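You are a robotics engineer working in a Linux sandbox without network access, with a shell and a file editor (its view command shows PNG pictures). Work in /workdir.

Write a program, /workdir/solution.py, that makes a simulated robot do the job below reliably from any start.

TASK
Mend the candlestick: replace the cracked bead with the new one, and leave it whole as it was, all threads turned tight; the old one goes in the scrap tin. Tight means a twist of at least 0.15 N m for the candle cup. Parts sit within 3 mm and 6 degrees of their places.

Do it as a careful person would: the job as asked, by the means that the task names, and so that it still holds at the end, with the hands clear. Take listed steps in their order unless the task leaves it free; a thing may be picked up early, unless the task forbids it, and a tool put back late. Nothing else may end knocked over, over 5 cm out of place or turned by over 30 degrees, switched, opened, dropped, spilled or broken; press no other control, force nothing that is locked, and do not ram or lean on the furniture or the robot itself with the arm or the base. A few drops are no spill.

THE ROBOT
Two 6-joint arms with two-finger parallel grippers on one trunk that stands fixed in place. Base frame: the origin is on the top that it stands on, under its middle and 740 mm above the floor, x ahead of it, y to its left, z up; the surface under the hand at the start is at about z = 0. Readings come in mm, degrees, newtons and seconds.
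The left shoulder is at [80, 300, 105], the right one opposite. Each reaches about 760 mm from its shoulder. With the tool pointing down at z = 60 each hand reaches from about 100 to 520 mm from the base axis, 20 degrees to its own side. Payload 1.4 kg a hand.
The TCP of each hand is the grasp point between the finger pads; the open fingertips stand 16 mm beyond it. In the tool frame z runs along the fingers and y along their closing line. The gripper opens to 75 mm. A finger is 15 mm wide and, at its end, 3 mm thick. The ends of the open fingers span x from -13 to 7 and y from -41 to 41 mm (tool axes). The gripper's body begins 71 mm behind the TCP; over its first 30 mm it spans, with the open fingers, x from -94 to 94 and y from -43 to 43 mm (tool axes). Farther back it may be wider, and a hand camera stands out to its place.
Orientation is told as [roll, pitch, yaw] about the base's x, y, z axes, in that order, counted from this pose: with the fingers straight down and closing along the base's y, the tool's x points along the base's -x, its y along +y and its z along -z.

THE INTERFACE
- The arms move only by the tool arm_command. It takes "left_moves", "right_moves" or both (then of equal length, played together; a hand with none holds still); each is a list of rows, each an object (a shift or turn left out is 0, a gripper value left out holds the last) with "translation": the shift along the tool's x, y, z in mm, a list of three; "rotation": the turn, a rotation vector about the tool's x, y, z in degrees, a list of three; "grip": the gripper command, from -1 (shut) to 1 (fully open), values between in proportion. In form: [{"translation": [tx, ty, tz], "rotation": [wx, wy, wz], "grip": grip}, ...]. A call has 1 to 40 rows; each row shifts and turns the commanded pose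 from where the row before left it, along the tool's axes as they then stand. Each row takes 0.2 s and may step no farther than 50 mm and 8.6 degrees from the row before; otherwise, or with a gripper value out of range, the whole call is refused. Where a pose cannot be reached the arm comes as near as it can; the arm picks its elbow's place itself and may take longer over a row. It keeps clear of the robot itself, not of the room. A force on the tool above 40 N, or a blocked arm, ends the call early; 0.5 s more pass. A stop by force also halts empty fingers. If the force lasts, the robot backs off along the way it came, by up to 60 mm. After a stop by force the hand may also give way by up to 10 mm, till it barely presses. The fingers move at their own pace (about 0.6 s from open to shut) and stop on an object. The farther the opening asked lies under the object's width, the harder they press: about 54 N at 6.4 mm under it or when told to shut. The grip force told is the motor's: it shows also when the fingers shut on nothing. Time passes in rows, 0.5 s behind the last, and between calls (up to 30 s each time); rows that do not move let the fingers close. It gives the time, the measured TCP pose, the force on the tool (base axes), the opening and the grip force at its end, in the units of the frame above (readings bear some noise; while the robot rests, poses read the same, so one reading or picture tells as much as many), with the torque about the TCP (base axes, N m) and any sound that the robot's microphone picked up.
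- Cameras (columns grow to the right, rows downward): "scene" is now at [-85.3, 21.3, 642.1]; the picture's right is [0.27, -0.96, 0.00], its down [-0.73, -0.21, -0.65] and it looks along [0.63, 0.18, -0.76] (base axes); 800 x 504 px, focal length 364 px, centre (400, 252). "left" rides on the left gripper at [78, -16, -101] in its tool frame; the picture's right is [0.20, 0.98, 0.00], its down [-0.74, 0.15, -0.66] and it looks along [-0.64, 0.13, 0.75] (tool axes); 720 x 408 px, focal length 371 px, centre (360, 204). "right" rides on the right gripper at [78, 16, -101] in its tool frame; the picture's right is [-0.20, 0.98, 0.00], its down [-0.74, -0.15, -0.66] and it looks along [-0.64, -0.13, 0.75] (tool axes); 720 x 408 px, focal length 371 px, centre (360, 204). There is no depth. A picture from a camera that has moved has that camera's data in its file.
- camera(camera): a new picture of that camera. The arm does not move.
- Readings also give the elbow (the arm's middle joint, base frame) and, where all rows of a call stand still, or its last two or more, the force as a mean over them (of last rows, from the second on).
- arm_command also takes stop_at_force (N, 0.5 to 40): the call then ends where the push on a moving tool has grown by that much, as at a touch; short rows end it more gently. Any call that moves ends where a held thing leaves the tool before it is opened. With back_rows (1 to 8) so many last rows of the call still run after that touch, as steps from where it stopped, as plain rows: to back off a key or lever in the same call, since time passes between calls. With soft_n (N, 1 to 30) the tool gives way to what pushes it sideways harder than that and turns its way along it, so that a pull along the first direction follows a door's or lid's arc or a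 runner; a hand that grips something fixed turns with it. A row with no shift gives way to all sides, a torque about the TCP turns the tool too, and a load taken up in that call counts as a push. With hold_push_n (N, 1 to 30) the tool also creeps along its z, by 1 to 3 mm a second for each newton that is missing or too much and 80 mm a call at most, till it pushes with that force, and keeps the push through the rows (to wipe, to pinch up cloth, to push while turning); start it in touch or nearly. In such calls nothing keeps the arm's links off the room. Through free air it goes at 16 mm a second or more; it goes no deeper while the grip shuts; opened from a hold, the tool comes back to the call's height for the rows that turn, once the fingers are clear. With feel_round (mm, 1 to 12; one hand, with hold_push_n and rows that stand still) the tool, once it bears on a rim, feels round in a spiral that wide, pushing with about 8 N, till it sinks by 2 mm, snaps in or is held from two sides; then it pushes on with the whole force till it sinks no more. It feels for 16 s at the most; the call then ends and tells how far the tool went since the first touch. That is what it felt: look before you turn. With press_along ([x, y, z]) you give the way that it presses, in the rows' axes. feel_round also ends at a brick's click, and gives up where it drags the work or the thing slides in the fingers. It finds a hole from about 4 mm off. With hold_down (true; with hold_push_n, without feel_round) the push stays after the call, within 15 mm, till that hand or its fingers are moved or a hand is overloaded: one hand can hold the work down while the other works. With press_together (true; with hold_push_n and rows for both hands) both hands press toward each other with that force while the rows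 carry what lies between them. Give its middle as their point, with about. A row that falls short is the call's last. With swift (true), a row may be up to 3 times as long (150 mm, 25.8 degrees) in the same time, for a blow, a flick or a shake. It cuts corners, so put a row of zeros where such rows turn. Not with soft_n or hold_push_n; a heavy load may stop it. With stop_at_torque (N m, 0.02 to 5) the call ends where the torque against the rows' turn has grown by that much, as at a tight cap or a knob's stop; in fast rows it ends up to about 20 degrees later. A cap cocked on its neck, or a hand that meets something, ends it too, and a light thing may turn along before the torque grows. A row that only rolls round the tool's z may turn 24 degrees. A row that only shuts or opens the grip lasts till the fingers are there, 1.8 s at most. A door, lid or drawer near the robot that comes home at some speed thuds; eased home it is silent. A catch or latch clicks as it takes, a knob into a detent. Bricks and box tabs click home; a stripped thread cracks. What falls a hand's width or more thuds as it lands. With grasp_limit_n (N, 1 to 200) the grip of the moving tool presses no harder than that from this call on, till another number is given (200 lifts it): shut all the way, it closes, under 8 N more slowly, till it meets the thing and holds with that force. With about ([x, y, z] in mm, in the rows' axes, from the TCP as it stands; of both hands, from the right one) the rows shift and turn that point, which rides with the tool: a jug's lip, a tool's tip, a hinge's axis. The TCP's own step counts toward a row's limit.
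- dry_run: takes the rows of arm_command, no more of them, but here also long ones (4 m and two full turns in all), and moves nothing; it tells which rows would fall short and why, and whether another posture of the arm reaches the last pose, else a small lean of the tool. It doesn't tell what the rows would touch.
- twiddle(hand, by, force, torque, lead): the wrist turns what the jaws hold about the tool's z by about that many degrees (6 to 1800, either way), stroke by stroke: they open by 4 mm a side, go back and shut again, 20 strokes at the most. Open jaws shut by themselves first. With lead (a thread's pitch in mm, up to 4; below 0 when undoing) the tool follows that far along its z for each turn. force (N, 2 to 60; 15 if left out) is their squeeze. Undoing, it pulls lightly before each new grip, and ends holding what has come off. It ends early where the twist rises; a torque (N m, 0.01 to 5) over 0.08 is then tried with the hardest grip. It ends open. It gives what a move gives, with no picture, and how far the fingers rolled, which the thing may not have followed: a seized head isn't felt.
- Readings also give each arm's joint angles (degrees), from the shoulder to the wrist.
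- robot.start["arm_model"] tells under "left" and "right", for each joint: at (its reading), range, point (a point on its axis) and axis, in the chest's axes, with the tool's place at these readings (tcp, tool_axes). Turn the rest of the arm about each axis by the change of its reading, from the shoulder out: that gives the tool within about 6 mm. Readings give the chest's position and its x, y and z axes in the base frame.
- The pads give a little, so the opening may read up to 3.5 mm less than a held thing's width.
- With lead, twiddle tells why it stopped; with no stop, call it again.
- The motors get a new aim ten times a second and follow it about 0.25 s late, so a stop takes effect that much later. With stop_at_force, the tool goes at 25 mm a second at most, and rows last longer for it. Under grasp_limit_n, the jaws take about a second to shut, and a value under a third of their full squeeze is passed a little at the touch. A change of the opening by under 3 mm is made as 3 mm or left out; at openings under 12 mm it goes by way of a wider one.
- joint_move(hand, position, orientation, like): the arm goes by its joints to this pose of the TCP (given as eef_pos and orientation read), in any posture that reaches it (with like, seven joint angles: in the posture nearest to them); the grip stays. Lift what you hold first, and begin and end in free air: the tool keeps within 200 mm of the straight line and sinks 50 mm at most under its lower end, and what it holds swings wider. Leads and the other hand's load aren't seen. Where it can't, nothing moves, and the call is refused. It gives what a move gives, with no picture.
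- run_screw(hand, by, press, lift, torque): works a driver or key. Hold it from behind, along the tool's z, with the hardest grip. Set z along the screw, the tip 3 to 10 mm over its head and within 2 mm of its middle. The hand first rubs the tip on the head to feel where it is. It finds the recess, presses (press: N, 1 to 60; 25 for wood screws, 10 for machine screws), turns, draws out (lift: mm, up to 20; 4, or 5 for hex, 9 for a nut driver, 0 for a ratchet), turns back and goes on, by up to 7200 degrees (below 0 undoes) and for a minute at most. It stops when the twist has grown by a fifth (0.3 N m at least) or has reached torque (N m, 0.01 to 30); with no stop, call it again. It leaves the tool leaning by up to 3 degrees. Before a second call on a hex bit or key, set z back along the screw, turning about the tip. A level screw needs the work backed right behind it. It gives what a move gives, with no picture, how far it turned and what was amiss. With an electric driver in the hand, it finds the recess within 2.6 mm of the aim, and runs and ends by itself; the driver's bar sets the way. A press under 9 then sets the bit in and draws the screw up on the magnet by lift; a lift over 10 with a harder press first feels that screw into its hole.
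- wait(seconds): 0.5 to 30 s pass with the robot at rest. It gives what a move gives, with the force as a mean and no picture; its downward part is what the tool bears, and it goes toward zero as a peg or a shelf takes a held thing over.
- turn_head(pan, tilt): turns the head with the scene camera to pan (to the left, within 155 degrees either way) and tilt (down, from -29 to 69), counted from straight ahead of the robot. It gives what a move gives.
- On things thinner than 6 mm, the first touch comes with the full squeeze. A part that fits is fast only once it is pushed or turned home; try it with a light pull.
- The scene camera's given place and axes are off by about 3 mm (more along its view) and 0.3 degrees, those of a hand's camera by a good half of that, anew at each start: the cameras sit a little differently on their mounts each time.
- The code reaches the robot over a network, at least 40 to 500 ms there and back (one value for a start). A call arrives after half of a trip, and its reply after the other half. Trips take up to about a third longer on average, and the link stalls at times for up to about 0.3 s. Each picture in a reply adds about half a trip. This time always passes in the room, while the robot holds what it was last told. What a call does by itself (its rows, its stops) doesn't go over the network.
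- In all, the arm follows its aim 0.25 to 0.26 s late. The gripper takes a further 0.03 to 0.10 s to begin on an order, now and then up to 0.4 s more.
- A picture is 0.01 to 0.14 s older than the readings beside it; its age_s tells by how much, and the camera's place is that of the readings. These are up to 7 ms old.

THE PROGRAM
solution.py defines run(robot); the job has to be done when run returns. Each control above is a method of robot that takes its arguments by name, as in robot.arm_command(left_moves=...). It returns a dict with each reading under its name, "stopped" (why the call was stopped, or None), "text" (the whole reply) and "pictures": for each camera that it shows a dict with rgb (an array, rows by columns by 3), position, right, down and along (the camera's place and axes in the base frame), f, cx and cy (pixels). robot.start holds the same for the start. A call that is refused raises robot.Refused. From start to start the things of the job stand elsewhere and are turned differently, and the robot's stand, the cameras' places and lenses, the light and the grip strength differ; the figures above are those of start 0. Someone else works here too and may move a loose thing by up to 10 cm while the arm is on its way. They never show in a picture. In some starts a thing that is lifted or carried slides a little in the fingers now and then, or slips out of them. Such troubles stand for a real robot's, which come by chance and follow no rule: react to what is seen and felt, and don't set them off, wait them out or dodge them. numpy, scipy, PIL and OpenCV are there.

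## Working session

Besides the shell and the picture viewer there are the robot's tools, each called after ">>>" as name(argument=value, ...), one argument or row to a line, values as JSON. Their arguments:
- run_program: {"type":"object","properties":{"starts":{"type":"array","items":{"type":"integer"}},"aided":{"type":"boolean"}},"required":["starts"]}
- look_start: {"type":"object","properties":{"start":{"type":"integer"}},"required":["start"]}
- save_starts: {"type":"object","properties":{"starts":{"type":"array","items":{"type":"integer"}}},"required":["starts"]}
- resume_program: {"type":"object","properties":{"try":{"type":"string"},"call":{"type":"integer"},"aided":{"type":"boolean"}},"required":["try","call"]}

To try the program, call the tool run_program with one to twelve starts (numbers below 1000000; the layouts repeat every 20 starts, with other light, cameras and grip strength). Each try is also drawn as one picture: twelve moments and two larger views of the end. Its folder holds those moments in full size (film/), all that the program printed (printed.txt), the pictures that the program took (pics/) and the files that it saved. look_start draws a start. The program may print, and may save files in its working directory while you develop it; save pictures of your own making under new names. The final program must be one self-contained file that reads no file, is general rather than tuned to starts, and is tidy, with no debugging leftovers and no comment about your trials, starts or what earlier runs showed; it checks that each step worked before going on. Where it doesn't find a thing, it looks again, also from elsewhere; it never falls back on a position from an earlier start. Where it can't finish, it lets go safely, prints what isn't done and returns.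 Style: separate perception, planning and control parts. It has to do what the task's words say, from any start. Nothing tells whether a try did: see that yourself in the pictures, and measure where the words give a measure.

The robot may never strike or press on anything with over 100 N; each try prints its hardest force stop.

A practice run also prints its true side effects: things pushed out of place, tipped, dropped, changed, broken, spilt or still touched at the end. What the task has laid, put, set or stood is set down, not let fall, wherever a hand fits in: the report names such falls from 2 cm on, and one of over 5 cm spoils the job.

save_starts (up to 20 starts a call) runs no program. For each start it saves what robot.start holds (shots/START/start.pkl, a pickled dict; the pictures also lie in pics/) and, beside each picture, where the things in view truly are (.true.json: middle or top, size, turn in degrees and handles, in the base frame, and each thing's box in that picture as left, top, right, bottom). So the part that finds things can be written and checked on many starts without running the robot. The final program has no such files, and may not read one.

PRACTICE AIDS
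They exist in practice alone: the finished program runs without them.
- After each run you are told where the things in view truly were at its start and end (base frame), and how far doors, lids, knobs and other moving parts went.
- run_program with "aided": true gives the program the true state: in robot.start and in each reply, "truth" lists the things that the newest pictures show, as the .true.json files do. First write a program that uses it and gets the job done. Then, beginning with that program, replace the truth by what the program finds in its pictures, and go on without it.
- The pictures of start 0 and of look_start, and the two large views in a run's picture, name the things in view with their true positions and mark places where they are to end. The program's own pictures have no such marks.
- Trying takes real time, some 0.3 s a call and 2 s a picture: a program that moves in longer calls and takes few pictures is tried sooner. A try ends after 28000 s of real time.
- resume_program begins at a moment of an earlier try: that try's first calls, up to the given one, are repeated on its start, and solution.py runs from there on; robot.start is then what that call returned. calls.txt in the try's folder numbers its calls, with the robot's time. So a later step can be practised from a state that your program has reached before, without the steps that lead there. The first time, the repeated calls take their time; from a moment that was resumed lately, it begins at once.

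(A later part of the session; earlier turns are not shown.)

>>> run_program(
  starts=[75,76,77,78,80,81,84,89],
  aided=true,
)

```text
start 75: the program ran to its end; ended at 1680 s after 874 calls; force stops 0; side effects: none; picture: runs/060_start75/film.png
truly, at the start (base frame, mm): candlestick foot middle [179.0, 0.0, 85.0], turned -147.0 degrees; new bead middle [299.0, 230.0, 22.0], turned -93.0 degrees; silver collar middle [179.0, 0.0, 70.0], turned -147.0 degrees; silver baluster middle [179.0, 0.0, 96.0], turned -147.0 degrees; silver collar middle [179.0, 0.0, 122.0], turned -147.0 degrees; drip pan middle [179.0, 0.0, 155.0], turned -147.0 degrees; candle cup middle [179.0, 0.0, 180.0], turned -147.0 degrees; cracked bead middle [179.0, 0.0, 50.0], turned -147.0 degrees; stick tin top [313.0, -180.0, 4.0], turned -76.0 degrees; black bead pad middle [299.0, 230.0, 4.0], turned -93.0 degrees; scrap tin middle [313.0, -180.0, 14.0], turned -76.0 degrees; candlestick leaflet middle [597.0, 31.0, 133.0], turned -99.0 degrees
truly, at the end (base frame, mm): candlestick foot middle [177.0, -1.0, 85.0], turned -145.0 degrees; new bead middle [177.0, -1.0, 50.0], turned 169.0 degrees; silver collar middle [177.0, -1.0, 70.0], turned 29.0 degrees; silver baluster middle [177.0, -1.0, 96.0], turned -100.0 degrees; silver collar middle [177.0, -1.0, 122.0], turned -102.0 degrees; jasper bead middle [177.0, -1.0, 138.0], turned 157.0 degrees; drip pan middle [177.0, -1.0, 155.0], turned -86.0 degrees; candle cup middle [177.0, -1.0, 180.0], turned -133.0 degrees; cracked bead middle [304.0, -180.0, 18.0], turned 135.0 degrees; stick tin top [313.0, -180.0, 4.0], turned -76.0 degrees; black bead pad middle [300.0, 230.0, 4.0], turned -93.0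 degrees; scrap tin middle [313.0, -180.0, 14.0], turned -76.0 degrees
207 DROP red bead [351. -60.  91.] [([383.0, -97.0, 10.0], 180)]
207 Trouble: dropped.
225    >> MOVED jasper bead [383.0, -97.0, 10.0] [430.0, -14.0, 10.0] 180
226 Trouble: the red bead is not where it was.
318 DROP lower collar [214.  29. 194.] []
318 Trouble: dropped.
529 Trouble: the upper collar did not find the rod.
542 DROP upper collar [441. 183. 163.] []
542 Trouble: dropped.
601    >> MOVED cracked bead [178.0, 0.0, 50.0] [304.0, -180.0, 18.0] 0
862 CUP -0.09 12.0 from 48.0
874 The candlestick is mended, and the cracked bead is in the scrap tin.
874 END 874 1679.1 158 cpu 143

start 76: the program ran to its end; ended at 1331 s after 635 calls; force stops 0; side effects: none; picture: runs/060_start76/film.png
truly, at the start (base frame, mm): candlestick foot middle [384.0, 106.0, 85.0], turned -93.0 degrees; new bead middle [304.0, 286.0, 22.0], turned -90.0 degrees; silver collar middle [384.0, 106.0, 70.0], turned -93.0 degrees; silver baluster middle [384.0, 106.0, 96.0], turned -93.0 degrees; silver collar middle [384.0, 106.0, 122.0], turned -93.0 degrees; jasper bead middle [384.0, 106.0, 138.0], turned -93.0 degrees; drip pan middle [384.0, 106.0, 155.0], turned -93.0 degrees; candle cup middle [384.0, 106.0, 180.0], turned -93.0 degrees; cracked bead middle [384.0, 106.0, 50.0], turned -93.0 degrees; stick tin top [317.0, -98.0, 4.0], turned -97.0 degrees; black bead pad middle [304.0, 286.0, 4.0], turned -90.0 degrees; scrap tin middle [317.0, -98.0, 14.0], turned -97.0 degrees; candlestick leaflet middle [594.0, 30.0, 133.0], turned -98.0 degrees
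truly, at the end (base frame, mm): candlestick foot middle [386.0, 105.0, 85.0], turned -90.0 degrees; new bead middle [386.0, 105.0, 50.0], turned -162.0 degrees; silver collar middle [386.0, 105.0, 70.0], turned -106.0 degrees; silver baluster middle [387.0, 105.0, 96.0], turned -90.0 degrees; silver collar middle [386.0, 105.0, 122.0], turned -76.0 degrees; jasper bead middle [387.0, 105.0, 138.0], turned -76.0 degrees; drip pan middle [386.0, 104.0, 155.0], turned -106.0 degrees; candle cup middle [386.0, 105.0, 180.0], turned -149.0 degrees; cracked bead middle [319.0, -105.0, 18.0], turned 53.0 degrees; stick tin top [316.0, -107.0, 4.0], turned -94.0 degrees; black bead pad middle [304.0, 286.0, 4.0], turned -90.0 degrees; scrap tin middle [316.0, -107.0, 14.0], turned -94.0 degrees
254    >> MOVED scrap tin [317.0, -98.0, 14.0] [316.0, -107.0, 14.0] 0
256 DROP cracked bead [327.  16. 172.] [([305.0, -13.0, 14.0], 180)]
256 Trouble: dropped.
624 CUP -0.22 -59.0 from 3.0
635 The candlestick is mended, and the cracked bead is in the scrap tin.
635 END 635 1330.5 128 cpu 79

start 77: the program ran to its end; ended at 1540 s after 706 calls; force stops 0; side effects: none; picture: runs/060_start77/film.png
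truly, at the start (base frame, mm): candlestick foot middle [280.0, 71.0, 85.0], turned -61.0 degrees; new bead middle [303.0, 229.0, 22.0], turned -80.0 degrees; silver collar middle [280.0, 71.0, 70.0], turned -61.0 degrees; silver baluster middle [280.0, 71.0, 96.0], turned -61.0 degrees; silver collar middle [280.0, 71.0, 122.0], turned -61.0 degrees; drip pan middle [280.0, 71.0, 155.0], turned -61.0 degrees; candle cup middle [280.0, 71.0, 180.0], turned -61.0 degrees; cracked bead middle [280.0, 71.0, 50.0], turned -61.0 degrees; stick tin top [322.0, -234.0, 4.0], turned -65.0 degrees; scrap tin middle [322.0, -234.0, 14.0], turned -65.0 degrees; black bead pad middle [303.0, 229.0, 4.0], turned -80.0 degrees; candlestick leaflet middle [566.0, 67.0, 133.0], turned -108.0 degrees
truly, at the end (base frame, mm): candlestick foot middle [292.0, 64.0, 85.0], turned -71.0 degrees; new bead middle [292.0, 64.0, 50.0], turned -149.0 degrees; silver collar middle [292.0, 63.0, 70.0], turned -69.0 degrees; silver baluster middle [292.0, 63.0, 96.0], turned -59.0 degrees; silver collar middle [292.0, 63.0, 122.0], turned -13.0 degrees; jasper bead middle [292.0, 64.0, 138.0], turned -65.0 degrees; drip pan middle [292.0, 63.0, 155.0], turned -61.0 degrees; candle cup middle [292.0, 64.0, 180.0], turned 156.0 degrees; cracked bead middle [309.0, -231.0, 18.0], turned -126.0 degrees; stick tin top [322.0, -234.0, 4.0], turned -65.0 degrees; black bead pad middle [303.0, 229.0, 4.0], turned -80.0 degrees; scrap tin middle [322.0, -234.0, 14.0], turned -65.0 degrees
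148 DROP candle cup [303.  99. 211.] [([463.0, 202.0, 16.0], 84)]
148 Trouble: dropped.
180 DROP candle cup [399.  35.  71.] [([403.0, 30.0, 16.0], 84)]
180 Trouble: dropped.
318 SLIP ['cracked bead'] [255.1, 436.3, 264.2] [([281.0, 72.0, 50.0], 0)]
318 Trouble: stopped in row 1 (right hand): the held thing left the tool.
695 CUP -0.2 -133.0 from -78.0
706 The candlestick is mended, and the cracked bead is in the scrap tin.
706 END 706 1539.1 145 cpu 107

start 78: the program ran to its end; ended at 9189 s after 2272 calls; force stops 0; side effects: stick jasper on the floor; picture: runs/060_start78/film.png
truly, at the start (base frame, mm): candlestick foot middle [390.0, 93.0, 85.0], turned -88.0 degrees; new bead middle [296.0, 288.0, 22.0], turned -82.0 degrees; silver collar middle [390.0, 93.0, 70.0], turned -88.0 degrees; silver baluster middle [390.0, 93.0, 96.0], turned -88.0 degrees; silver collar middle [390.0, 93.0, 122.0], turned -88.0 degrees; drip pan middle [390.0, 93.0, 155.0], turned -88.0 degrees; candle cup middle [390.0, 93.0, 180.0], turned -88.0 degrees; cracked bead middle [390.0, 93.0, 50.0], turned -88.0 degrees; stick tin top [313.0, -137.0, 4.0], turned -94.0 degrees; black bead pad middle [296.0, 288.0, 4.0], turned -82.0 degrees; scrap tin middle [313.0, -137.0, 14.0], turned -94.0 degrees; candlestick leaflet middle [597.0, 101.0, 133.0], turned -99.0 degrees
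truly, at the end (base frame, mm): candlestick foot middle [390.0, 95.0, 85.0], turned -87.0 degrees; new bead middle [296.0, 288.0, 22.0], turned -82.0 degrees; silver collar middle [390.0, 95.0, 70.0], turned -87.0 degrees; silver baluster middle [390.0, 95.0, 96.0], turned -87.0 degrees; silver collar middle [390.0, 95.0, 122.0], turned -87.0 degrees; drip pan middle [391.0, 381.0, 7.0], turned 104.0 degrees; candle cup middle [422.0, 216.0, 19.0], turned -67.0 degrees; cracked bead middle [390.0, 95.0, 50.0], turned -87.0 degrees; stick tin top [313.0, -137.0, 4.0], turned -94.0 degrees; black bead pad middle [296.0, 288.0, 4.0], turned -82.0 degrees; scrap tin middle [313.0, -137.0, 14.0], turned -94.0 degrees
167 DROP drip pan [404. 158. 231.] [([448.0, 155.0, 7.0], 180)]
167 Trouble: dropped.
219 DROP red bead [391.  70. 194.] [([726.0, -761.0, -728.0], 42)]
219 Trouble: dropped.
385 Trouble: the red bead was not found.
528 Trouble: the red bead was not found.
672 Trouble: the red bead was not found.
816 Trouble: the red bead was not found.
950 Trouble: the red bead was not found.
1092 Trouble: the red bead was not found.
1250 Trouble: the red bead was not found.
1391 Trouble: the red bead was not found.
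1534 Trouble: the red bead was not found.
1674 Trouble: the red bead was not found.
1822 Trouble: the red bead was not found.
1976 Trouble: the red bead was not found.
2118 Trouble: the red bead was not found.
2270 Trouble: the red bead was not found.
2272 Not done: the new bead is not on the rod; the red bead is not on the rod; the drip pan is not on the rod; the candle cup is not on the rod; the cracked bead is not in the scrap tin; the candle cup has not been turned tight.
2272 END 2272 9189.0 1088 cpu 4319

start 80: the program ran to its end; ended at 1394 s after 717 calls; force stops 0; side effects: none; picture: runs/060_start80/film.png
truly, at the start (base frame, mm): candlestick foot middle [310.0, 150.0, 85.0], turned -117.0 degrees; new bead middle [328.0, 350.0, 22.0], turned -95.0 degrees; silver collar middle [310.0, 150.0, 70.0], turned -117.0 degrees; silver baluster middle [310.0, 150.0, 96.0], turned -117.0 degrees; silver collar middle [310.0, 150.0, 122.0], turned -117.0 degrees; drip pan middle [310.0, 150.0, 155.0], turned -117.0 degrees; candle cup middle [310.0, 150.0, 180.0], turned -117.0 degrees; cracked bead middle [310.0, 150.0, 50.0], turned -117.0 degrees; stick tin top [304.0, -136.0, 4.0], turned -80.0 degrees; black bead pad middle [328.0, 350.0, 4.0], turned -95.0 degrees; scrap tin middle [304.0, -136.0, 14.0], turned -80.0 degrees; candlestick leaflet middle [611.0, 62.0, 133.0], turned -85.0 degrees
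truly, at the end (base frame, mm): candlestick foot middle [312.0, 147.0, 85.0], turned -114.0 degrees; new bead middle [313.0, 147.0, 50.0], turned -153.0 degrees; silver collar middle [313.0, 147.0, 70.0], turned -116.0 degrees; silver baluster middle [313.0, 147.0, 96.0], turned -120.0 degrees; silver collar middle [313.0, 147.0, 122.0], turned -116.0 degrees; jasper bead middle [313.0, 147.0, 138.0], turned -71.0 degrees; drip pan middle [313.0, 147.0, 155.0], turned -133.0 degrees; candle cup middle [312.0, 147.0, 180.0], turned 179.0 degrees; cracked bead middle [297.0, -138.0, 18.0], turned -133.0 degrees; stick tin top [304.0, -136.0, 4.0], turned -80.0 degrees; black bead pad middle [329.0, 350.0, 4.0], turned -95.0 degrees; scrap tin middle [304.0, -136.0, 14.0], turned -80.0 degrees
185 DROP red bead [309. 173. 201.] [([401.0, 287.0, 10.0], 180)]
185 Trouble: dropped.
284 SLIP ['cracked bead'] [265.1, 423.7, 250.6] [([310.0, 147.0, 50.0], 0)]
284 Trouble: stopped in row 6 (right hand): the held thing left the tool.
563 Trouble: the candle cup did not find the rod.
705 CUP -0.13 -67.0 from -21.0
717 The candlestick is mended, and the cracked bead is in the scrap tin.
717 END 717 1393.6 141 cpu 91

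start 81: the program ran to its end; ended at 2228 s after 849 calls; force stops 0; side effects: none; picture: runs/060_start81/film.png
truly, at the start (base frame, mm): candlestick foot middle [226.0, -52.0, 85.0], turned -103.0 degrees; new bead middle [277.0, 211.0, 22.0], turned -92.0 degrees; silver collar middle [226.0, -52.0, 70.0], turned -103.0 degrees; silver baluster middle [226.0, -52.0, 96.0], turned -103.0 degrees; silver collar middle [226.0, -52.0, 122.0], turned -103.0 degrees; drip pan middle [226.0, -52.0, 155.0], turned -103.0 degrees; candle cup middle [226.0, -52.0, 180.0], turned -103.0 degrees; cracked bead middle [226.0, -52.0, 50.0], turned -103.0 degrees; stick tin top [285.0, -207.0, 4.0], turned -70.0 degrees; scrap tin middle [285.0, -207.0, 14.0], turned -70.0 degrees; black bead pad middle [277.0, 211.0, 4.0], turned -92.0 degrees; candlestick leaflet middle [518.0, -7.0, 133.0], turned -80.0 degrees
truly, at the end (base frame, mm): candlestick foot middle [226.0, -51.0, 85.0], turned -100.0 degrees; new bead middle [226.0, -51.0, 50.0], turned -176.0 degrees; silver collar middle [227.0, -52.0, 70.0], turned -50.0 degrees; silver baluster middle [227.0, -52.0, 96.0], turned -53.0 degrees; silver collar middle [226.0, -52.0, 122.0], turned -109.0 degrees; jasper bead middle [226.0, -52.0, 138.0], turned -101.0 degrees; drip pan middle [226.0, -52.0, 155.0], turned -115.0 degrees; candle cup middle [226.0, -51.0, 180.0], turned 45.0 degrees; cracked bead middle [280.0, -200.0, 21.0], turned 138.0 degrees; stick tin top [285.0, -207.0, 4.0], turned -70.0 degrees; scrap tin middle [285.0, -207.0, 14.0], turned -70.0 degrees; black bead pad middle [277.0, 212.0, 4.0], turned -92.0 degrees
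151 DROP candle cup [304.  27. 242.] [([362.0, -47.0, 19.0], 180)]
151 Trouble: dropped.
282 DROP lower collar [404. 293. 122.] [([430.0, 316.0, 6.0], 180), ([348.0, 441.0, 6.0], 0)]
282 Trouble: dropped.
352 DROP lower collar [401. 311.  77.] [([407.0, 306.0, 14.0], 90), ([348.0, 441.0, 6.0], 0)]
352 Trouble: dropped.
542 SLIP ['silver collar'] [342.7, 440.2, 50.0] [([226.0, -50.0, 70.0], 0), ([346.0, 440.0, 6.0], 0)]
542 Trouble: stopped in row 6 (left hand): the held thing left the tool.
834 CUP -0.14 144.0 from -165.0
849 The candlestick is mended, and the cracked bead is in the scrap tin.
849 END 849 2226.0 165 cpu 234

start 84: the program ran to its end; ended at 1389 s after 765 calls; force stops 0; side effects: none; picture: runs/060_start84/film.png
truly, at the start (base frame, mm): candlestick foot middle [243.0, 39.0, 85.0], turned -68.0 degrees; new bead middle [297.0, 199.0, 22.0], turned -73.0 degrees; silver collar middle [243.0, 39.0, 70.0], turned -68.0 degrees; silver baluster middle [243.0, 39.0, 96.0], turned -68.0 degrees; silver collar middle [243.0, 39.0, 122.0], turned -68.0 degrees; drip pan middle [243.0, 39.0, 155.0], turned -68.0 degrees; candle cup middle [243.0, 39.0, 180.0], turned -68.0 degrees; cracked bead middle [243.0, 39.0, 50.0], turned -68.0 degrees; stick tin top [316.0, -184.0, 4.0], turned -67.0 degrees; black bead pad middle [297.0, 199.0, 4.0], turned -73.0 degrees; scrap tin middle [316.0, -184.0, 14.0], turned -67.0 degrees; candlestick leaflet middle [587.0, 88.0, 133.0], turned -91.0 degrees
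truly, at the end (base frame, mm): candlestick foot middle [247.0, 35.0, 85.0], turned -66.0 degrees; new bead middle [248.0, 35.0, 50.0], turned -150.0 degrees; silver collar middle [248.0, 34.0, 70.0], turned -69.0 degrees; silver baluster middle [248.0, 34.0, 96.0], turned -68.0 degrees; silver collar middle [248.0, 34.0, 122.0], turned -55.0 degrees; jasper bead middle [248.0, 34.0, 138.0], turned -35.0 degrees; drip pan middle [248.0, 35.0, 155.0], turned -51.0 degrees; candle cup middle [247.0, 35.0, 180.0], turned -115.0 degrees; cracked bead middle [308.0, -181.0, 21.0], turned -99.0 degrees; stick tin top [316.0, -184.0, 4.0], turned -67.0 degrees; black bead pad middle [297.0, 199.0, 4.0], turned -73.0 degrees; scrap tin middle [316.0, -184.0, 14.0], turned -67.0 degrees
214 DROP upper collar [237.  51. 206.] [([243.0, 42.0, 70.0], 0), ([428.0, 144.0, 6.0], 0)]
214 Trouble: dropped.
244 DROP upper collar [408. 204.  56.] [([243.0, 42.0, 70.0], 0), ([424.0, 201.0, 6.0], 0)]
244 Trouble: dropped.
753 CUP -0.2 -49.0 from 9.0
765 The candlestick is mended, and the cracked bead is in the scrap tin.
765 END 765 1388.9 135 cpu 99

start 89: the program ran to its end; ended at 1445 s after 693 calls; force stops 0; side effects: none; picture: runs/060_start89/film.png
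truly, at the start (base frame, mm): candlestick foot middle [168.0, 94.0, 85.0], turned -119.0 degrees; new bead middle [294.0, 138.0, 22.0], turned -79.0 degrees; silver collar middle [168.0, 94.0, 70.0], turned -119.0 degrees; silver baluster middle [168.0, 94.0, 96.0], turned -119.0 degrees; silver collar middle [168.0, 94.0, 122.0], turned -119.0 degrees; drip pan middle [168.0, 94.0, 155.0], turned -119.0 degrees; candle cup middle [168.0, 94.0, 180.0], turned -119.0 degrees; cracked bead middle [168.0, 94.0, 50.0], turned -119.0 degrees; stick tin top [332.0, -237.0, 4.0], turned -96.0 degrees; scrap tin middle [332.0, -237.0, 14.0], turned -96.0 degrees; black bead pad middle [294.0, 138.0, 4.0], turned -79.0 degrees; candlestick leaflet middle [564.0, -68.0, 133.0], turned -75.0 degrees
truly, at the end (base frame, mm): candlestick foot middle [164.0, 85.0, 85.0], turned -121.0 degrees; new bead middle [164.0, 84.0, 50.0], turned -130.0 degrees; silver collar middle [164.0, 84.0, 70.0], turned -61.0 degrees; silver baluster middle [164.0, 84.0, 96.0], turned -114.0 degrees; silver collar middle [164.0, 84.0, 122.0], turned -130.0 degrees; jasper bead middle [164.0, 84.0, 138.0], turned 137.0 degrees; drip pan middle [164.0, 84.0, 155.0], turned -115.0 degrees; candle cup middle [164.0, 85.0, 180.0], turned 162.0 degrees; cracked bead middle [316.0, -238.0, 18.0], turned 163.0 degrees; stick tin top [332.0, -237.0, 4.0], turned -96.0 degrees; scrap tin middle [332.0, -237.0, 14.0], turned -96.0 degrees; black bead pad middle [298.0, 138.0, 4.0], turned -80.0 degrees
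194 DROP red bead [163. 100. 208.] [([179.0, 429.0, 12.0], 136)]
194 Trouble: dropped.
356 Trouble: the lower collar is not where it was.
681 CUP -0.2 -77.0 from -21.0
693 The candlestick is mended, and the cracked bead is in the scrap tin.
693 END 693 1444.3 133 cpu 99
```

```bash
cd /workdir/runs; grep -A400 "tighten_cup" 060_start75/log.txt | grep -v "find_rod\|locate_stick\|confirm_stick\|box" | sed 's/np.float64//g' | cut -c1-170 | tail -22; echo; cat ../dev/exp/x_tight.py; grep -h "^CUP" 052*/log.txt 059*/log.txt 060*/log.txt | awk '$3!="None" && $5!="None" {d=($3-$5+540)%360-180; printf "%d ", d}'
```

```text
[775 1544s] _turn_home  
   cup 1.39 (34.0, 181.0) -146.0 -180.0 twist -0.04
   home False 19 [0.01, 0.01, 0.05, 0.11, 0.05, 0.05, 0.08, 0.08, 0.05, 0.08, 0.04, 0.03, 0.04, 0.06, 0.01, 0.08, 0.03, 0.08, 0.01]
   cup 1.18 (-41.0, 181.0) -146.0 105.0 twist -0.04
   cup 0.96 (-121.0, 181.0) -146.0 25.0 twist 0.04
   cup 0.73 (159.0, 181.0) -146.0 -55.0 twist 0.05
   !! 809 1594.2 stopped in row 13 (left hand): the torque grew by the amount asked None twist -0.05 w 31.9 0.0 yaw -107.9
[810 1596s] _turn_home  
   cup 0.55 (92.0, 180.0) -146.0 -122.0 twist -0.05
   home False 19 [0.02, 0.09, 0.07, 0.08, 0.08, 0.06, 0.05, 0.12, 0.08, 0.03, 0.05, 0.06, 0.03, 0.07, 0.06, 0.06, 0.08, 0.05, 0.03]
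   cup 0.34 (17.0, 180.0) -146.0 163.0 twist -0.05
   !! 836 1626.6 stopped in row 14 (left hand): the torque grew by the amount asked None twist -0.02 w 32.2 0.0 yaw -118.6
[837 1628s] _turn_home  
   cup 0.12 (-61.0, 180.0) -145.0 84.0 twist -0.02
   home True 19 [0.06, 0.09, 0.06, 0.08, 0.09, 0.12, 0.06, 0.06, 0.15, 0.06, 0.12, 0.06, 0.2, 0.15, 0.12, 0.16, 0.29, 0.28, 0.32]
[859 1649s] _release_cup
CUP -0.09 12.0 from 48.0
[866 1664s] inspect
[872 1679s] finds_in_tin
   -> True
The candlestick is mended, and the cracked bead is in the scrap tin.
END 874 1679.1 158 cpu 143



def x_tight(M):
    arm, layout = M.left, M.layout
    M.scout.rest(M.right); M.scout.locate_stick(arm); M._hold_foot(20)
    print('press', M.right.hardest_press(), M.right.reply['right_wrist_force'])
    first, last = M._reach_for_cup()
    def show(tag):
        r = arm.reply; ts = {t['name']: t for t in SPY.truth if 'centre' in t}; c, ft = ts.get('candle cup'), ts.get('candlestick foot')
        print(' ', tag, 'goal %.1f hand %.1f' % (heading_of(arm.goal_pose[:3, 2]), heading_of(arm.pose[:3, 2])), 'T', r['left_wrist_torque'], 'F', r['left_wrist_force'], 'RF', r['right_wrist_force'], 'rel', (c['yaw'] - ft['yaw'] + 180) % 360 - 180, 'foot', ft['yaw'], ft['centre'])
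    while layout.cup_turns > 0.2:
        M._regrip_cup(last, 200)
        arm.follow(blend(arm.goal_pose, layout.cup_grip(first), 10, 6), 4)
        layout.cup_turns -= (last - first) / 360; show('stroke')
    M._regrip_cup(last, 200); h = last - 20
    arm.follow(blend(arm.goal_pose, layout.cup_grip(h), 10, 6), 4); show('s')
    while h > first:
        h -= 4; arm.follow([layout.cup_grip(h)], 4); show('t')
        if abs(arm.twist) > 0.5: break
    for _ in range(22):
        h += 4
        if h > last: break
        arm.follow([layout.cup_grip(h)], 4); show('u')
    for torque in (0.12, 0.24):
        M._regrip_cup(last, 200); show('regrip')
        st = arm.turn_against(blend(arm.goal_pose, layout.cup_grip(first), 10, 2.5), 4, torque); show(f'stop {st}')
        print('  ', arm.reply['text'][-1500:])
    d = M.robot.dry_run(left_moves=[{'translation': [0, 0, -20]}, {'translation': [0, 0, -600]}]); print('  ', {k: v for k, v in d.items() if k != 'truth'})
-56 -59 -56 -60 -57 -51 -54 -58 -60 -60 -52 -45 -61 -59 -49 -50 -50 -61 -62 -59 -51 -55 -53 -36 -62 -55 -46 -51 -58 -56 
```

```bash
cd /workdir/runs; for d in 059* 060*; do echo -n "$d "; grep -h "^CUP" $d/log.txt | awk '{d=($3-$5+540)%360-180; printf "%d ", d}'; grep -h "   home" $d/log.txt | tail -1 | cut -c1-150; done; ls -d */ | head -70 | tr '\n' ' ' | cut -c1-900; grep -l "tight" 0[0-3]*/printed.txt | head
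```

```text
059_start67 -45    home True 9 [0.26, 0.13, 0.18, 0.12, 0.2, 0.31, 0.32, 0.22, 0.37]
059_start68 -61    home True 17 [0.22, 0.03, 0.1, 0.13, 0.14, 0.29, 0.2, 0.24, 0.29, 0.21, 0.34, 0.22, 0.14, 0.2, 0.24, 0.39, 0.44]
059_start69 -59    home True 16 [0.01, 0.07, 0.08, 0.16, 0.23, 0.1, 0.14, 0.2, 0.21, 0.24, 0.2, 0.19, 0.3, 0.26, 0.3, 0.31]
059_start70 -49    home True 11 [0.15, 0.1, 0.17, 0.15, 0.14, 0.18, 0.22, 0.21, 0.2, 0.39, 0.42]
059_start71 -50    home True 7 [0.05, 0.29, 0.17, 0.19, 0.24, 0.4, 0.42]
059_start72 -50    home True 14 [0.14, 0.08, 0.17, 0.09, 0.19, 0.17, 0.18, 0.18, 0.16, 0.32, 0.17, 0.37, 0.26, 0.45]
059_start73 -61    home True 8 [0.18, 0.04, 0.22, 0.14, 0.23, 0.45, 0.36, 0.33]
059_start74 -62    home True 12 [0.14, 0.17, 0.2, 0.21, 0.32, 0.23, 0.26, 0.25, 0.26, 0.38, 0.27, 0.28]
059_start79 -59    home True 14 [0.17, 0.08, 0.23, 0.14, 0.13, 0.15, 0.13, 0.26, 0.23, 0.26, 0.26, 0.27, 0.29, 0.33]
059_start82 -51    home True 11 [0.12, 0.1, 0.16, 0.1, 0.18, 0.2, 0.2, 0.2, 0.28, 0.36, 0.46]
059_start83 -55    home True 13 [0.2, 0.21, 0.25, 0.09, 0.16, 0.12, 0.25, 0.2, 0.26, 0.24, 0.37, 0.25, 0.33]
059_start88 -53    home True 11 [0.08, 0.07, 0.1, 0.11, 0.26, 0.29, 0.21, 0.27, 0.28, 0.33, 0.3]
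060_start75 -36    home True 19 [0.06, 0.09, 0.06, 0.08, 0.09, 0.12, 0.06, 0.06, 0.15, 0.06, 0.12, 0.06, 0.2, 0.15, 0.12, 0.16, 0.29, 0.28, 0.32]
060_start76 -62    home True 9 [0.15, 0.18, 0.17, 0.19, 0.27, 0.29, 0.26, 0.36, 0.38]
060_start77 -55    home True 11 [0.15, 0.24, 0.04, 0.21, 0.19, 0.15, 0.18, 0.37, 0.26, 0.27, 0.33]
060_start78 060_start80 -46    home True 10 [0.19, 0.22, 0.07, 0.12, 0.21, 0.17, 0.31, 0.34, 0.22, 0.38]
060_start81 -51    home True 12 [0.08, 0.07, 0.14, 0.07, 0.11, 0.19, 0.15, 0.15, 0.21, 0.24, 0.38, 0.37]
060_start84 -58    home True 12 [0.06, 0.1, 0.14, 0.12, 0.16, 0.17, 0.16, 0.27, 0.24, 0.31, 0.32, 0.31]
060_start89 -56    home True 16 [0.2, 0.11, 0.13, 0.08, 0.14, 0.22, 0.13, 0.21, 0.21, 0.33, 0.26, 0.17, 0.26, 0.28, 0.25, 0.4]
002_start0/ 003_start0/ 004_start0/ 004_start20/ 004_start4/ 005_start17/ 006_start17/ 007_start17/ 008_start17/ 009_start17/ 010_start17/ 011_start17/ 012_start17/ 013_start17/ 014_start17/ 015_start17/ 016_start17/ 017_start17/ 018_start17/ 019_start17/ 020_start17/ 021_start17/ 022_start17/ 023_start17/ 024_start17/ 025_start17/ 026_start0/ 026_start1/ 026_start2/ 026_start3/ 027_start2/ 027_start3/ 028_start3/ 029_start3/ 030_start12/ 030_start2/ 030_start3/ 030_start5/ 031_start12/ 031_start2/ 031_start3/ 031_start5/ 032_start12/ 032_start2/ 032_start3/ 032_start5/ 033_start12/ 033_start2/ 033_start3/ 033_start5/ 034_start12/ 034_start2/ 034_start3/ 034_start5/ 035_start12/ 036_start12/ 037_start21/ 037_start23/ 037_start24/ 037_start26/ 037_start27/ 037_start28/ 037_start29/ 037_start30/ 038_start26/ 039_start23/ 039_start24/ 039_start28/ 039_start29/ 039_start30/ 
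025_start17/printed.txt
026_start0/printed.txt
026_start1/printed.txt
032_start5/printed.txt
034_start5/printed.txt
```

```bash
cd /workdir/dev; ls; cat mk.sh; wc -l src/*; cat src/80_job.py
```

```text
ba.py
ba2.py
bak
base.py
e1.py
e2.py
ed.py
exp
fitm.py
fitm2.py
kin.py
lg.sh
lib.py
lyall.sh
mk.sh
mkr.sh
ov.py
plot.py
py
rec.py
replay.py
rpall.sh
sheet.py
sim.py
simall.sh
simp.py
src
src_v1
st.py
t10.py
t11.py
t12.py
t13.py
t14.py
t15.py
t16.py
t17.py
t18.py
t19.py
t20.py
t21.py
t22.py
t23.py
t24.py
t25.py
t26.py
t27.py
t28.py
t29.py
t3.py
t30.py
t31.py
t32.py
t33.py
t34.py
t35.py
t36.py
t37.py
t38.py
t4.py
t40.py
t41.py
t42.py
t43.py
t44.py
t45.py
t46.py
t47.py
t48.py
t49.py
t5.py
t50.py
t51.py
t52.py
t53.py
t54.py
t55.py
t56.py
t57.py
t58.py
t59.py
t6.py
t60.py
t61.py
t62.py
t63.py
t64.py
t65.py
t66.py
t67.py
t68.py
t69.py
t7.py
t70.py
t71.py
t72.py
t8.py
t9.py
t_cal.py
t_tip.py
t_tip2.py
x.sh
x2.sh
#!/bin/bash
cd /workdir/dev; python - "$@" <<'P'
import sys,glob
open('../solution.py','w').write('\n\n'.join(open(f).read() for f in sorted(glob.glob('src/*.py')))+''.join(open(f).read() for f in sys.argv[1:]))
P
   193 src/10_geometry.py
   121 src/15_parts.py
   300 src/20_calibration.py
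   131 src/30_outlines.py
   259 src/40_things.py
   420 src/50_planning.py
   177 src/60_arm.py
   302 src/70_scout.py
   469 src/80_job.py
  2372 total
# ======================================================================================
# Control, part 3: the job.
# ======================================================================================


class Mender:
    """Takes the candlestick down to its cracked bead and builds it up again with the new one."""

    SQUEEZE, LIGHT_SQUEEZE = 30.0, 4.0            # N
    CLEAR_OF_ROD = ROD_TOP + 22
    SNUG, TIGHT = 0.12, 0.3                       # N m; the latter with the joints' friction, of about 0.07
    MOST_STEPS, MOST_TROUBLES = 120, 16

    def __init__(self, robot):
        self.robot, self.scout = robot, Scout(robot)
        self.left, self.right = self.arms = self.scout.arms
        self.layout, self.plan, self.go = self.scout.layout, self.scout.plan, self.scout.go
        self.calibrated = self.surveyed = self.scrapped = self.tight = self.done = False
        self.mishap = None                        # where the working hand was at the last trouble
        self.taken_from = {}                      # for each part, the places from which it has been picked up
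        self.grip_spoilt = False                  # the held part may have been twisted in the jaws

    def mend(self):
        troubles, troubled = 0, False
        for _ in range(self.MOST_STEPS):
            try:
                if troubled:
                    self.recover()
                self.next_step()
                troubled = False
            except (Trouble, self.robot.Refused) as trouble:
                print(f"Trouble: {trouble}.")
                troubles, troubled = troubles + 1, True
            if self.done or troubles == self.MOST_TROUBLES:
                break
        if self.done:
            print("The candlestick is mended, and the cracked bead is in the scrap tin.")
        else:
            self.give_up()

    def next_step(self):
        threaded, loose = self.layout.threaded, self.layout.loose
        wanted = None if OLD_BEAD in threaded or CUP in threaded else MENDED[len(threaded)]
        holder = next((arm for arm in self.arms if arm.held), None)
        missing = [part for part in [*MENDED, *[OLD_BEAD] * (not self.scrapped)] if part not in [*threaded, *loose]]
        if not self.calibrated:
            self.scout.calibrate()
            self.calibrated = True
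        elif not self.surveyed:
            self.scout.survey()
            self.surveyed = True
        elif holder and holder.held is OLD_BEAD:
            self.put_in_tin(holder)
        elif holder and holder.held is wanted and self._held_fit_for_rod(holder):
            self.thread_on(holder)
        elif holder:
            self.park(holder)
        elif missing:
            self.find(missing[0])
        elif threaded == AS_FOUND:
            self.unscrew_cup()
        elif OLD_BEAD in threaded:
            self.take_from_rod()
        elif not self.scrapped:
            self.take_from_table(OLD_BEAD)
        elif wanted:
            self.take_from_table(wanted)
        elif not self.tight:
            self.tighten_cup()
        else:
            self.inspect()

    def recover(self):
        """Brings both hands out into the open, and looks again at the candlestick."""
        self.mishap = min((arm.pose[:3, 3] for arm in self.arms), key=lambda place: place[2])
        idle, working = sorted(self.arms, key=lambda arm: arm.way_out is not None)
        with contextlib.suppress(Trouble):        # the working hand may stand in its way
            self._withdraw(idle)
        self._withdraw(working)
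        self._withdraw(idle)
        if self.surveyed:
            self.scout.check_stack()
            for arm in self.arms:
                self.scout.rest(arm)

    def find(self, part):
        if part is OLD_BEAD and self.scout.finds_in_tin():
            self.scrapped = True
        elif self.scout.finds_on_rod(part):
            self.layout.threaded.append(part)
        else:
            self.scout.find_on_table(part, self.mishap)
            self._pick_up(part)

    def inspect(self):
        self.scout.check_stack()
        for arm in self.arms:
            self.scout.rest(arm)
        self.scrapped = self.scout.finds_in_tin()
        for arm in self.arms:
            self.scout.rest(arm)
        self.tight = self.layout.threaded == MENDED
        self.done = self.tight and self.scrapped
        if not self.done:
            raise Trouble("the last look shows that the job is not complete")

    def give_up(self):
        """Sets down what is held, takes the hands away and tells what is left to do."""
        for arm, step in itertools.product(self.arms, (self._withdraw, self.park, self._withdraw)):
            with contextlib.suppress(Trouble, self.robot.Refused):
                if arm.held or step == self._withdraw:
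                    step(arm)
        undone = [f"the {part.name} is not on the rod" for part in MENDED if part not in self.layout.threaded]
        undone += ["the cracked bead is not in the scrap tin"] * (not self.scrapped)
        undone += ["the candle cup has not been turned tight"] * (not self.tight)
        print("Not done:", "; ".join(undone or ["the last look at the work"]) + ".")

    def _withdraw(self, arm):
        way_out, arm.way_out = arm.way_out, None
        if arm.held and not arm.still_holds():
            arm.held = None
        if way_out is not None:
            if not arm.held and arm.opening > 10:
                arm.set_jaws(arm.opening + 25)
            arm.push(way_out, 8)
        self.scout.rest(arm)

    # ---- taking and letting go

    def take_from_rod(self):
        layout = self.layout
        part, count = layout.threaded[-1], len(layout.threaded) - 1
        for less, arm in itertools.product((0, 3, 6), self._arms_for(part)):
            self.scout.rest(arm.other)
            hold = planned_hold(part, part.lean - less)
            heading = self._heading_at_rod(arm, part, hold, layout.seat(count))
            if heading is not None:
                break
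        else:
            raise Trouble(f"the hands have no room at the {part.name}")
        if arm is self.right:
            self.scout.locate_stick(arm)
            self.scout.rest(self.left)
        self.go(arm, off_rod(carrying(hold, layout.seat(count), heading)), jaw_opening(part, hold))
        self.scout.confirm_top(arm)
        self._grasp(arm, part, make_pose(layout.seat(count), rot(2, heading)), hold)
        self._lift_off_rod(arm, heading, 4)

    def take_from_table(self, part):
        self.scout.locate_part(part)
        self._pick_up(part)

    def _pick_up(self, part):
        loose, grips = self.layout.loose, {}
        if part is OLD_BEAD:
            loose[part] = part.posed(part.middle(loose[part]))
        for arm in self._arms_for(part):
            self.scout.rest(arm.other)
            grips[arm] = self.plan[arm].table_grip(part)
            if grips[arm][0] > -40:
                break
        arm = max(grips, key=lambda arm: grips[arm][0])
        _, heading, hold = grips[arm]
        if hold is None:
            raise Trouble(f"the hands have no room at the {part.name}")
        tilt, turn = as_gripped(part, loose[part], heading)

        def taken():
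            return part.posed(part.middle(loose[part]), tilt, heading + turn)

        self.scout.rest(arm.other)
        self.plan[arm].misses.append(taken() @ inverse(hold))
        self.go(arm, off_table(taken() @ inverse(hold)), jaw_opening(part, hold))
        self.scout.confirm_part(arm, part)
        self._grasp(arm, part, taken(), hold)
        self.plan[arm].misses.pop()
        self.taken_from.setdefault(part, []).append(part.middle(loose[part]))
        self.grip_spoilt = tilt_of(loose.pop(part)) > 15
        arm.way_out = lifted(arm.goal_pose)
        self.scout.leads = []
        self._leave(arm, 6)
        self._check_grip(arm)

    def park(self, arm):
        part = arm.held
        pose = self.plan[arm].parking_pose(part, arm.hold, self.taken_from.get(part, []))
        if pose is None:
            raise Trouble(f"there is no place to put the {part.name}")
        tool = pose @ inverse(arm.hold)
        self.go(arm, lifted(tool))
        self._set_down(arm, tool, jaw_opening(part, arm.hold))
        upright = tilt_of(pose) < 15
        self.layout.loose[part] = make_pose(at_height(pose[:3, 3], 0)) if upright else pose
        self._leave(arm)
        if upright:
            self.scout.confirm_part(arm, part)

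    def put_in_tin(self, arm):
        tin, hold = self.layout.tin, planned_hold(arm.held, 25)
        place = tin.place + (tin.floor + 1) * UP

        def poses_for(heading):
            return way_between(carrying(hold, place, heading), backed_off(carrying(hold, place, heading), 40, 55))

        heading = self.plan[arm].best_heading(place, poses_for, jaw_opening(arm.held, hold), ["table", tin])
        if heading is None:
            self.park(arm)
            return
        self.go(arm, poses_for(heading)[-1])
        if not shows_tin(self.scout.edges(arm.look()), place):
            self.scout.locate_tin()
            raise Trouble("the scrap tin is not where it was")
        self._set_down(arm, carrying(hold, place, heading), arm.opening + 12)
        self._leave(arm)
        self.scout.rest(arm)
        self.scrapped = self.scout.finds_in_tin()
        if not self.scrapped:
            raise Trouble("the cracked bead is not seen in the scrap tin")

    def thread_on(self, arm):
        part, layout, watcher = arm.held, self.layout, arm.other
        self.scout.rest(watcher)
        lowest = stack_height(layout.threaded) + part.slide
        heading = self._heading_at_rod(arm, part, arm.hold, layout.stick + lowest * UP, watched=True)

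        def over_foot(height):
            return carrying(arm.hold, layout.stick + height * UP, heading)

        watches = self.plan[watcher].watch_poses(over_foot(ROD_TOP - 12)) if heading is not None else []
        if not (heading is not None and self.scout.gets_to(arm, over_foot(self.CLEAR_OF_ROD))
                and any(self.scout.gets_to(watcher, watch, watcher.FULL_OPENING) for watch in watches)):
            self.grip_spoilt = True
            raise Trouble("the hands have no room at the candlestick")
        self._check_grip(arm)
        arm.way_out = arm.goal_pose
        for _ in range(4):
            arm.line(over_foot(ROD_TOP + 10), 4)
            layout.stick, pose = self.scout.locate_at_tip(arm, reach=13)
            arm.hold = inverse(arm.pose) @ pose
            if apart(pose[:3, 3], layout.stick) < 4.5:
                break
        arm.line(over_foot(ROD_TOP + 3), 2)
        arm.settle(0.8)
        self.grip_spoilt = True
        self._feel_for_hole(arm, over_foot(ROD_TOP))
        arm.push(over_foot(max(ROD_TOP - 12, lowest - 2)), 2)
        stick, pose = self.scout.locate_at_tip(arm, reach=5)
        if apart(pose[:3, 3], stick) > 8 or pose[2, 3] - stick[2] > ROD_TOP - 2:
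            raise Trouble(f"the {part.name} did not find the rod")
        self.scout.rest(watcher)
        self._carry_down(arm, over_foot(lowest - 2))
        self._check_grip(arm)
        if arm.pose[2, 3] > over_foot(stack_height(layout.threaded) + 16)[2, 3]:
            raise Trouble(f"the {part.name} did not go down the rod")
        layout.threaded.append(part)
        layout.cup_turns = THREAD_TURNS
        self._let_go(arm, off_rod, jaw_opening(part, arm.hold))
        self._leave(arm)
        self.scout.confirm_top(arm)

    def _feel_for_hole(self, arm, on_tip):
        """Rubs the held part lightly to and fro over the rod's tip until it sinks on to the rod."""
        arm.follow([shifted(on_tip, -z * UP) for z in (-1, 0, 1, 1, 1, 1)], press=[0, 0, 0, 1, 2.5, 4])
        angle, lag = heading_of(arm.pose[:3, 3] - on_tip[:3, 3]), 1.0
        sunk, sinking = (-2.5, 2.8) if arm.held is CUP else (-7, 4.5)
        for count, turn in enumerate(itertools.cycle([180, 160, 140, 170, 120])):
            height, astray = arm.pose[2, 3] - on_tip[2, 3], apart(arm.pose[:3, 3], on_tip[:3, 3]) > 9
            if height < sunk and not astray:
                return
            if astray or count == 15:
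                raise Trouble(f"the {arm.held.name} did not find the rod")
            sunk = max(sunk, height - sinking)
            angle, radius = angle + turn, 2.8 + count / 10
            arm.push(shifted(on_tip, (radius + lag) * ahead(angle) + min(height, 0) * UP), 2.5, press=4)
            lag = np.clip(lag + 0.6 * (radius - (arm.pose - on_tip)[:3, 3] @ ahead(angle)), 0, 4.5)

    def _carry_down(self, arm, seated, stage=22):
        """Takes the held part down the rod in stages. If it jams, a light grip lets it come into line."""
        stalls = 0
        while stalls < 3:
            height = arm.pose[2, 3] - seated[2, 3]
            arm.push(shifted(seated, max(height - stage, 0) * UP), 4)
            if height <= stage:
                return
            if arm.pose[2, 3] - seated[2, 3] > height - stage / 2:
                stalls += 1
                self._squeeze(arm, arm.held, jaw_span(arm.held, arm.hold), self.LIGHT_SQUEEZE)

    def _held_fit_for_rod(self, arm):
        """Whether the fingers lean from the part's axis about as they must at the rod."""
        return abs(upright_lean(arm.hold) - arm.held.lean) < 8 and not self.grip_spoilt

    def _arms_for(self, part):
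        """The hands in the order in which they are tried; the right one is at the tin's side."""
        return self.arms[::-1] if part is OLD_BEAD else self.arms

    def _heading_at_rod(self, arm, part, hold, seat, watched=False):
        def poses_for(heading):
            seated = carrying(hold, seat, heading)
            return [*way_between(seated, off_rod(seated)), carrying(hold, at_height(seat, self.CLEAR_OF_ROD), heading)]

        def blindness(heading):
            working = carrying(hold, at_height(seat, ROD_TOP - 12), heading)
            watch = next(self.plan[arm.other].watch_poses(working), None)
            return 50 if watch is None else 80 * max(-ahead(heading_of(watch[:3, 2])) @ ahead(heading) - 0.6, 0)

        return self.plan[arm].best_heading(seat, poses_for, jaw_opening(part, hold), ["stack"],
                                           drawback=blindness if watched else None)

    def _grasp(self, arm, part, part_pose, hold):
        pose, arm.way_out = part_pose @ inverse(hold), arm.goal_pose
        away = arm.goal_pose[:3, 3] - pose[:3, 3]
        away -= pose[:3, 1] * (away @ pose[:3, 1])
        arm.line(shifted(pose, 0.6 * away))
        arm.line(shifted(pose, 0.2 * away))
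        arm.line(pose, 3)
        arm.settle(1.2)
        self._close_on(arm, part, part_pose)

    def _close_on(self, arm, part, part_pose):
        hold = inverse(arm.pose) @ part_pose
        self._squeeze(arm, part, jaw_span(part, hold), self.SQUEEZE)
        hold[1, 3] -= part.middle(hold)[1]
        arm.held, arm.hold, self.grip_spoilt = part, hold, False

    def _squeeze(self, arm, part, span, force):
        """The jaws are not told to shut all the way, lest they seize the rod if the part slips out."""
        arm.set_jaws(span - 11, force)
        if not arm.grips(span):
            raise Trouble(f"the jaws missed the {part.name}")

    def _check_grip(self, arm):
        if not arm.still_holds():
            raise Trouble(f"the {arm.held.name} slipped out of the jaws")

    def _lift_off_rod(self, arm, heading, step):
        self.layout.threaded.pop()
        arm.way_out = carrying(arm.hold, self.layout.stick + self.CLEAR_OF_ROD * UP, heading)
        self._leave(arm, step)
        self._check_grip(arm)

    def _set_down(self, arm, pose, opening):
        arm.way_out = arm.goal_pose
        arm.line(shifted(pose, 10 * UP), 7)
        self._check_grip(arm)
        for height in range(3, -8, -2):
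            arm.push(shifted(pose, height * UP), 1.5)
            if arm.pose[2, 3] > arm.goal_pose[2, 3] + 2.5:
                break
        self._let_go(arm, off_table, opening)

    def _let_go(self, arm, stand_off, opening):
        arm.set_jaws(opening)
        arm.held, arm.way_out = None, stand_off(arm.goal_pose)

    def _leave(self, arm, step=8):
        arm.push(arm.way_out, step)
        arm.way_out = None

    # ---- the cup's thread

    def unscrew_cup(self):
        arm, layout = self.left, self.layout
        self._hold_foot(14)
        first, last = self._reach_for_cup()
        for _ in range(round(3 * THREAD_TURNS * 360 / (last - first))):
            self._regrip_cup(first, self.SQUEEZE)
            layout.cup_turns += (last - first) / 360
            arm.follow(blend(arm.goal_pose, layout.cup_grip(last), 10, 7))
            if layout.cup_turns > THREAD_TURNS + 0.16 and self._cup_comes_off(last):
                self._lift_off_rod(arm, last, 2)
                self._release_foot()
                return
        raise Trouble("the candle cup does not come off")

    def _cup_comes_off(self, heading):
        """Tries the cup with a light pull, and is left holding it if it follows."""
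        arm, pose = self.left, self.left.goal_pose
        self._close_on(arm, CUP, make_pose(self.layout.seat(len(MENDED) - 1), rot(2, heading)))
        arm.held = None
        arm.push(shifted(pose, 12 * UP), 2)
        if arm.pose[2, 3] > pose[2, 3] + 6:
            arm.held = CUP
        else:
            arm.push(pose, 3)
        return arm.held is CUP

    def tighten_cup(self):
        arm, layout = self.left, self.layout
        self.scout.rest(self.right)
        self.scout.locate_stick(arm)
        self._hold_foot(20)
        first, last = self._reach_for_cup()
        for _ in range(round(1.5 * THREAD_TURNS * 360 / (last - first))):
            self._regrip_cup(last, 200)
            stopped = arm.turn_against(blend(arm.goal_pose, layout.cup_grip(first), 10, 6), 4, self.SNUG)
            layout.cup_turns -= (last - heading_of(arm.pose[:3, 2])) / 360
            if stopped:
                self.right.bear_down(20)
            if (stopped or arm.twist > self.TIGHT - 0.05) and self._turn_home(first, last):
                self.tight = True
                self._release_cup()
                self._release_foot()
                return
        raise Trouble("the candle cup does not get tight")

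    def _turn_home(self, first, last, step=4):
        """Turns the cup on in small steps until the mean twist of the last ones tells that it is tight."""
        self._regrip_cup(last, 200)
        twists = []
        for turned in np.arange(step, last - first, step):
            self.left.follow([self.layout.cup_grip(last - turned)], press=4)
            self.layout.cup_turns -= step / 360
            twists.append(self.left.twist)
            if turned >= 20 and np.mean(twists[-4:]) > self.TIGHT - 0.0015 * max(turned - 40, 0):
                return True
        return False

    def _reach_for_cup(self):
        """Brings the open jaws round the cup, and gives the first and last heading of a stroke."""
        arm, stroke = self.left, self.plan[self.left].stroke()
        if stroke is None:
            raise Trouble("the hand has no room to turn the candle cup")
        middle = np.mean(stroke)
        self.go(arm, off_rod(self.layout.cup_grip(middle)), 55)
        self.scout.confirm_top(arm)
        arm.way_out = arm.goal_pose
        arm.line(self.layout.cup_grip(middle), 6)
        return stroke

    def _regrip_cup(self, heading, force):
        self.left.set_jaws(50)
        self.left.move(blend(self.left.goal_pose, self.layout.cup_grip(heading), 10, 7.5))
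        self._squeeze(self.left, CUP, 2 * CUP.radius, force)

    def _release_cup(self):
        arm = self.left
        arm.set_jaws(50)
        arm.move(blend(arm.goal_pose, self.layout.cup_grip(heading_of(arm.way_out[:3, 2])), 10, 7.5))
        self._leave(arm)

    def _hold_foot(self, force):
        arm = self.right
        self.scout.rest(self.left)
        stick = self.layout.stick
        heading = self.plan[arm].best_heading(
            stick, lambda h: [foot_press(stick, h, 24, 40), foot_press(stick, h, 75, 80)], 0, ["stack"],
            offsets=range(-20, 61, 10), usual=30)
        if heading is None:
            raise Trouble("the right hand has no room at the foot")
        self.go(arm, foot_press(stick, heading, 75, 80), 0)
        stick, _ = self.scout.confirm_stick(arm, depth=12)
        arm.way_out = arm.goal_pose
        arm.line(foot_press(stick, heading, 32, 42))
        arm.line(foot_press(stick, heading, 24, 28), 4)
        arm.settle(1.2)
        arm.push(foot_press(stick, heading), 3)
        arm.bear_down(force)

    def _release_foot(self):
        arm = self.right
        arm.follow([arm.goal_pose] * 4, press=[10, 6, 3, 0])
        arm.push(backed_off(arm.goal_pose, 5, 15), 5)
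        self._leave(arm)
        self.scout.rest(arm)


def run(robot):
    Mender(robot).mend()
```

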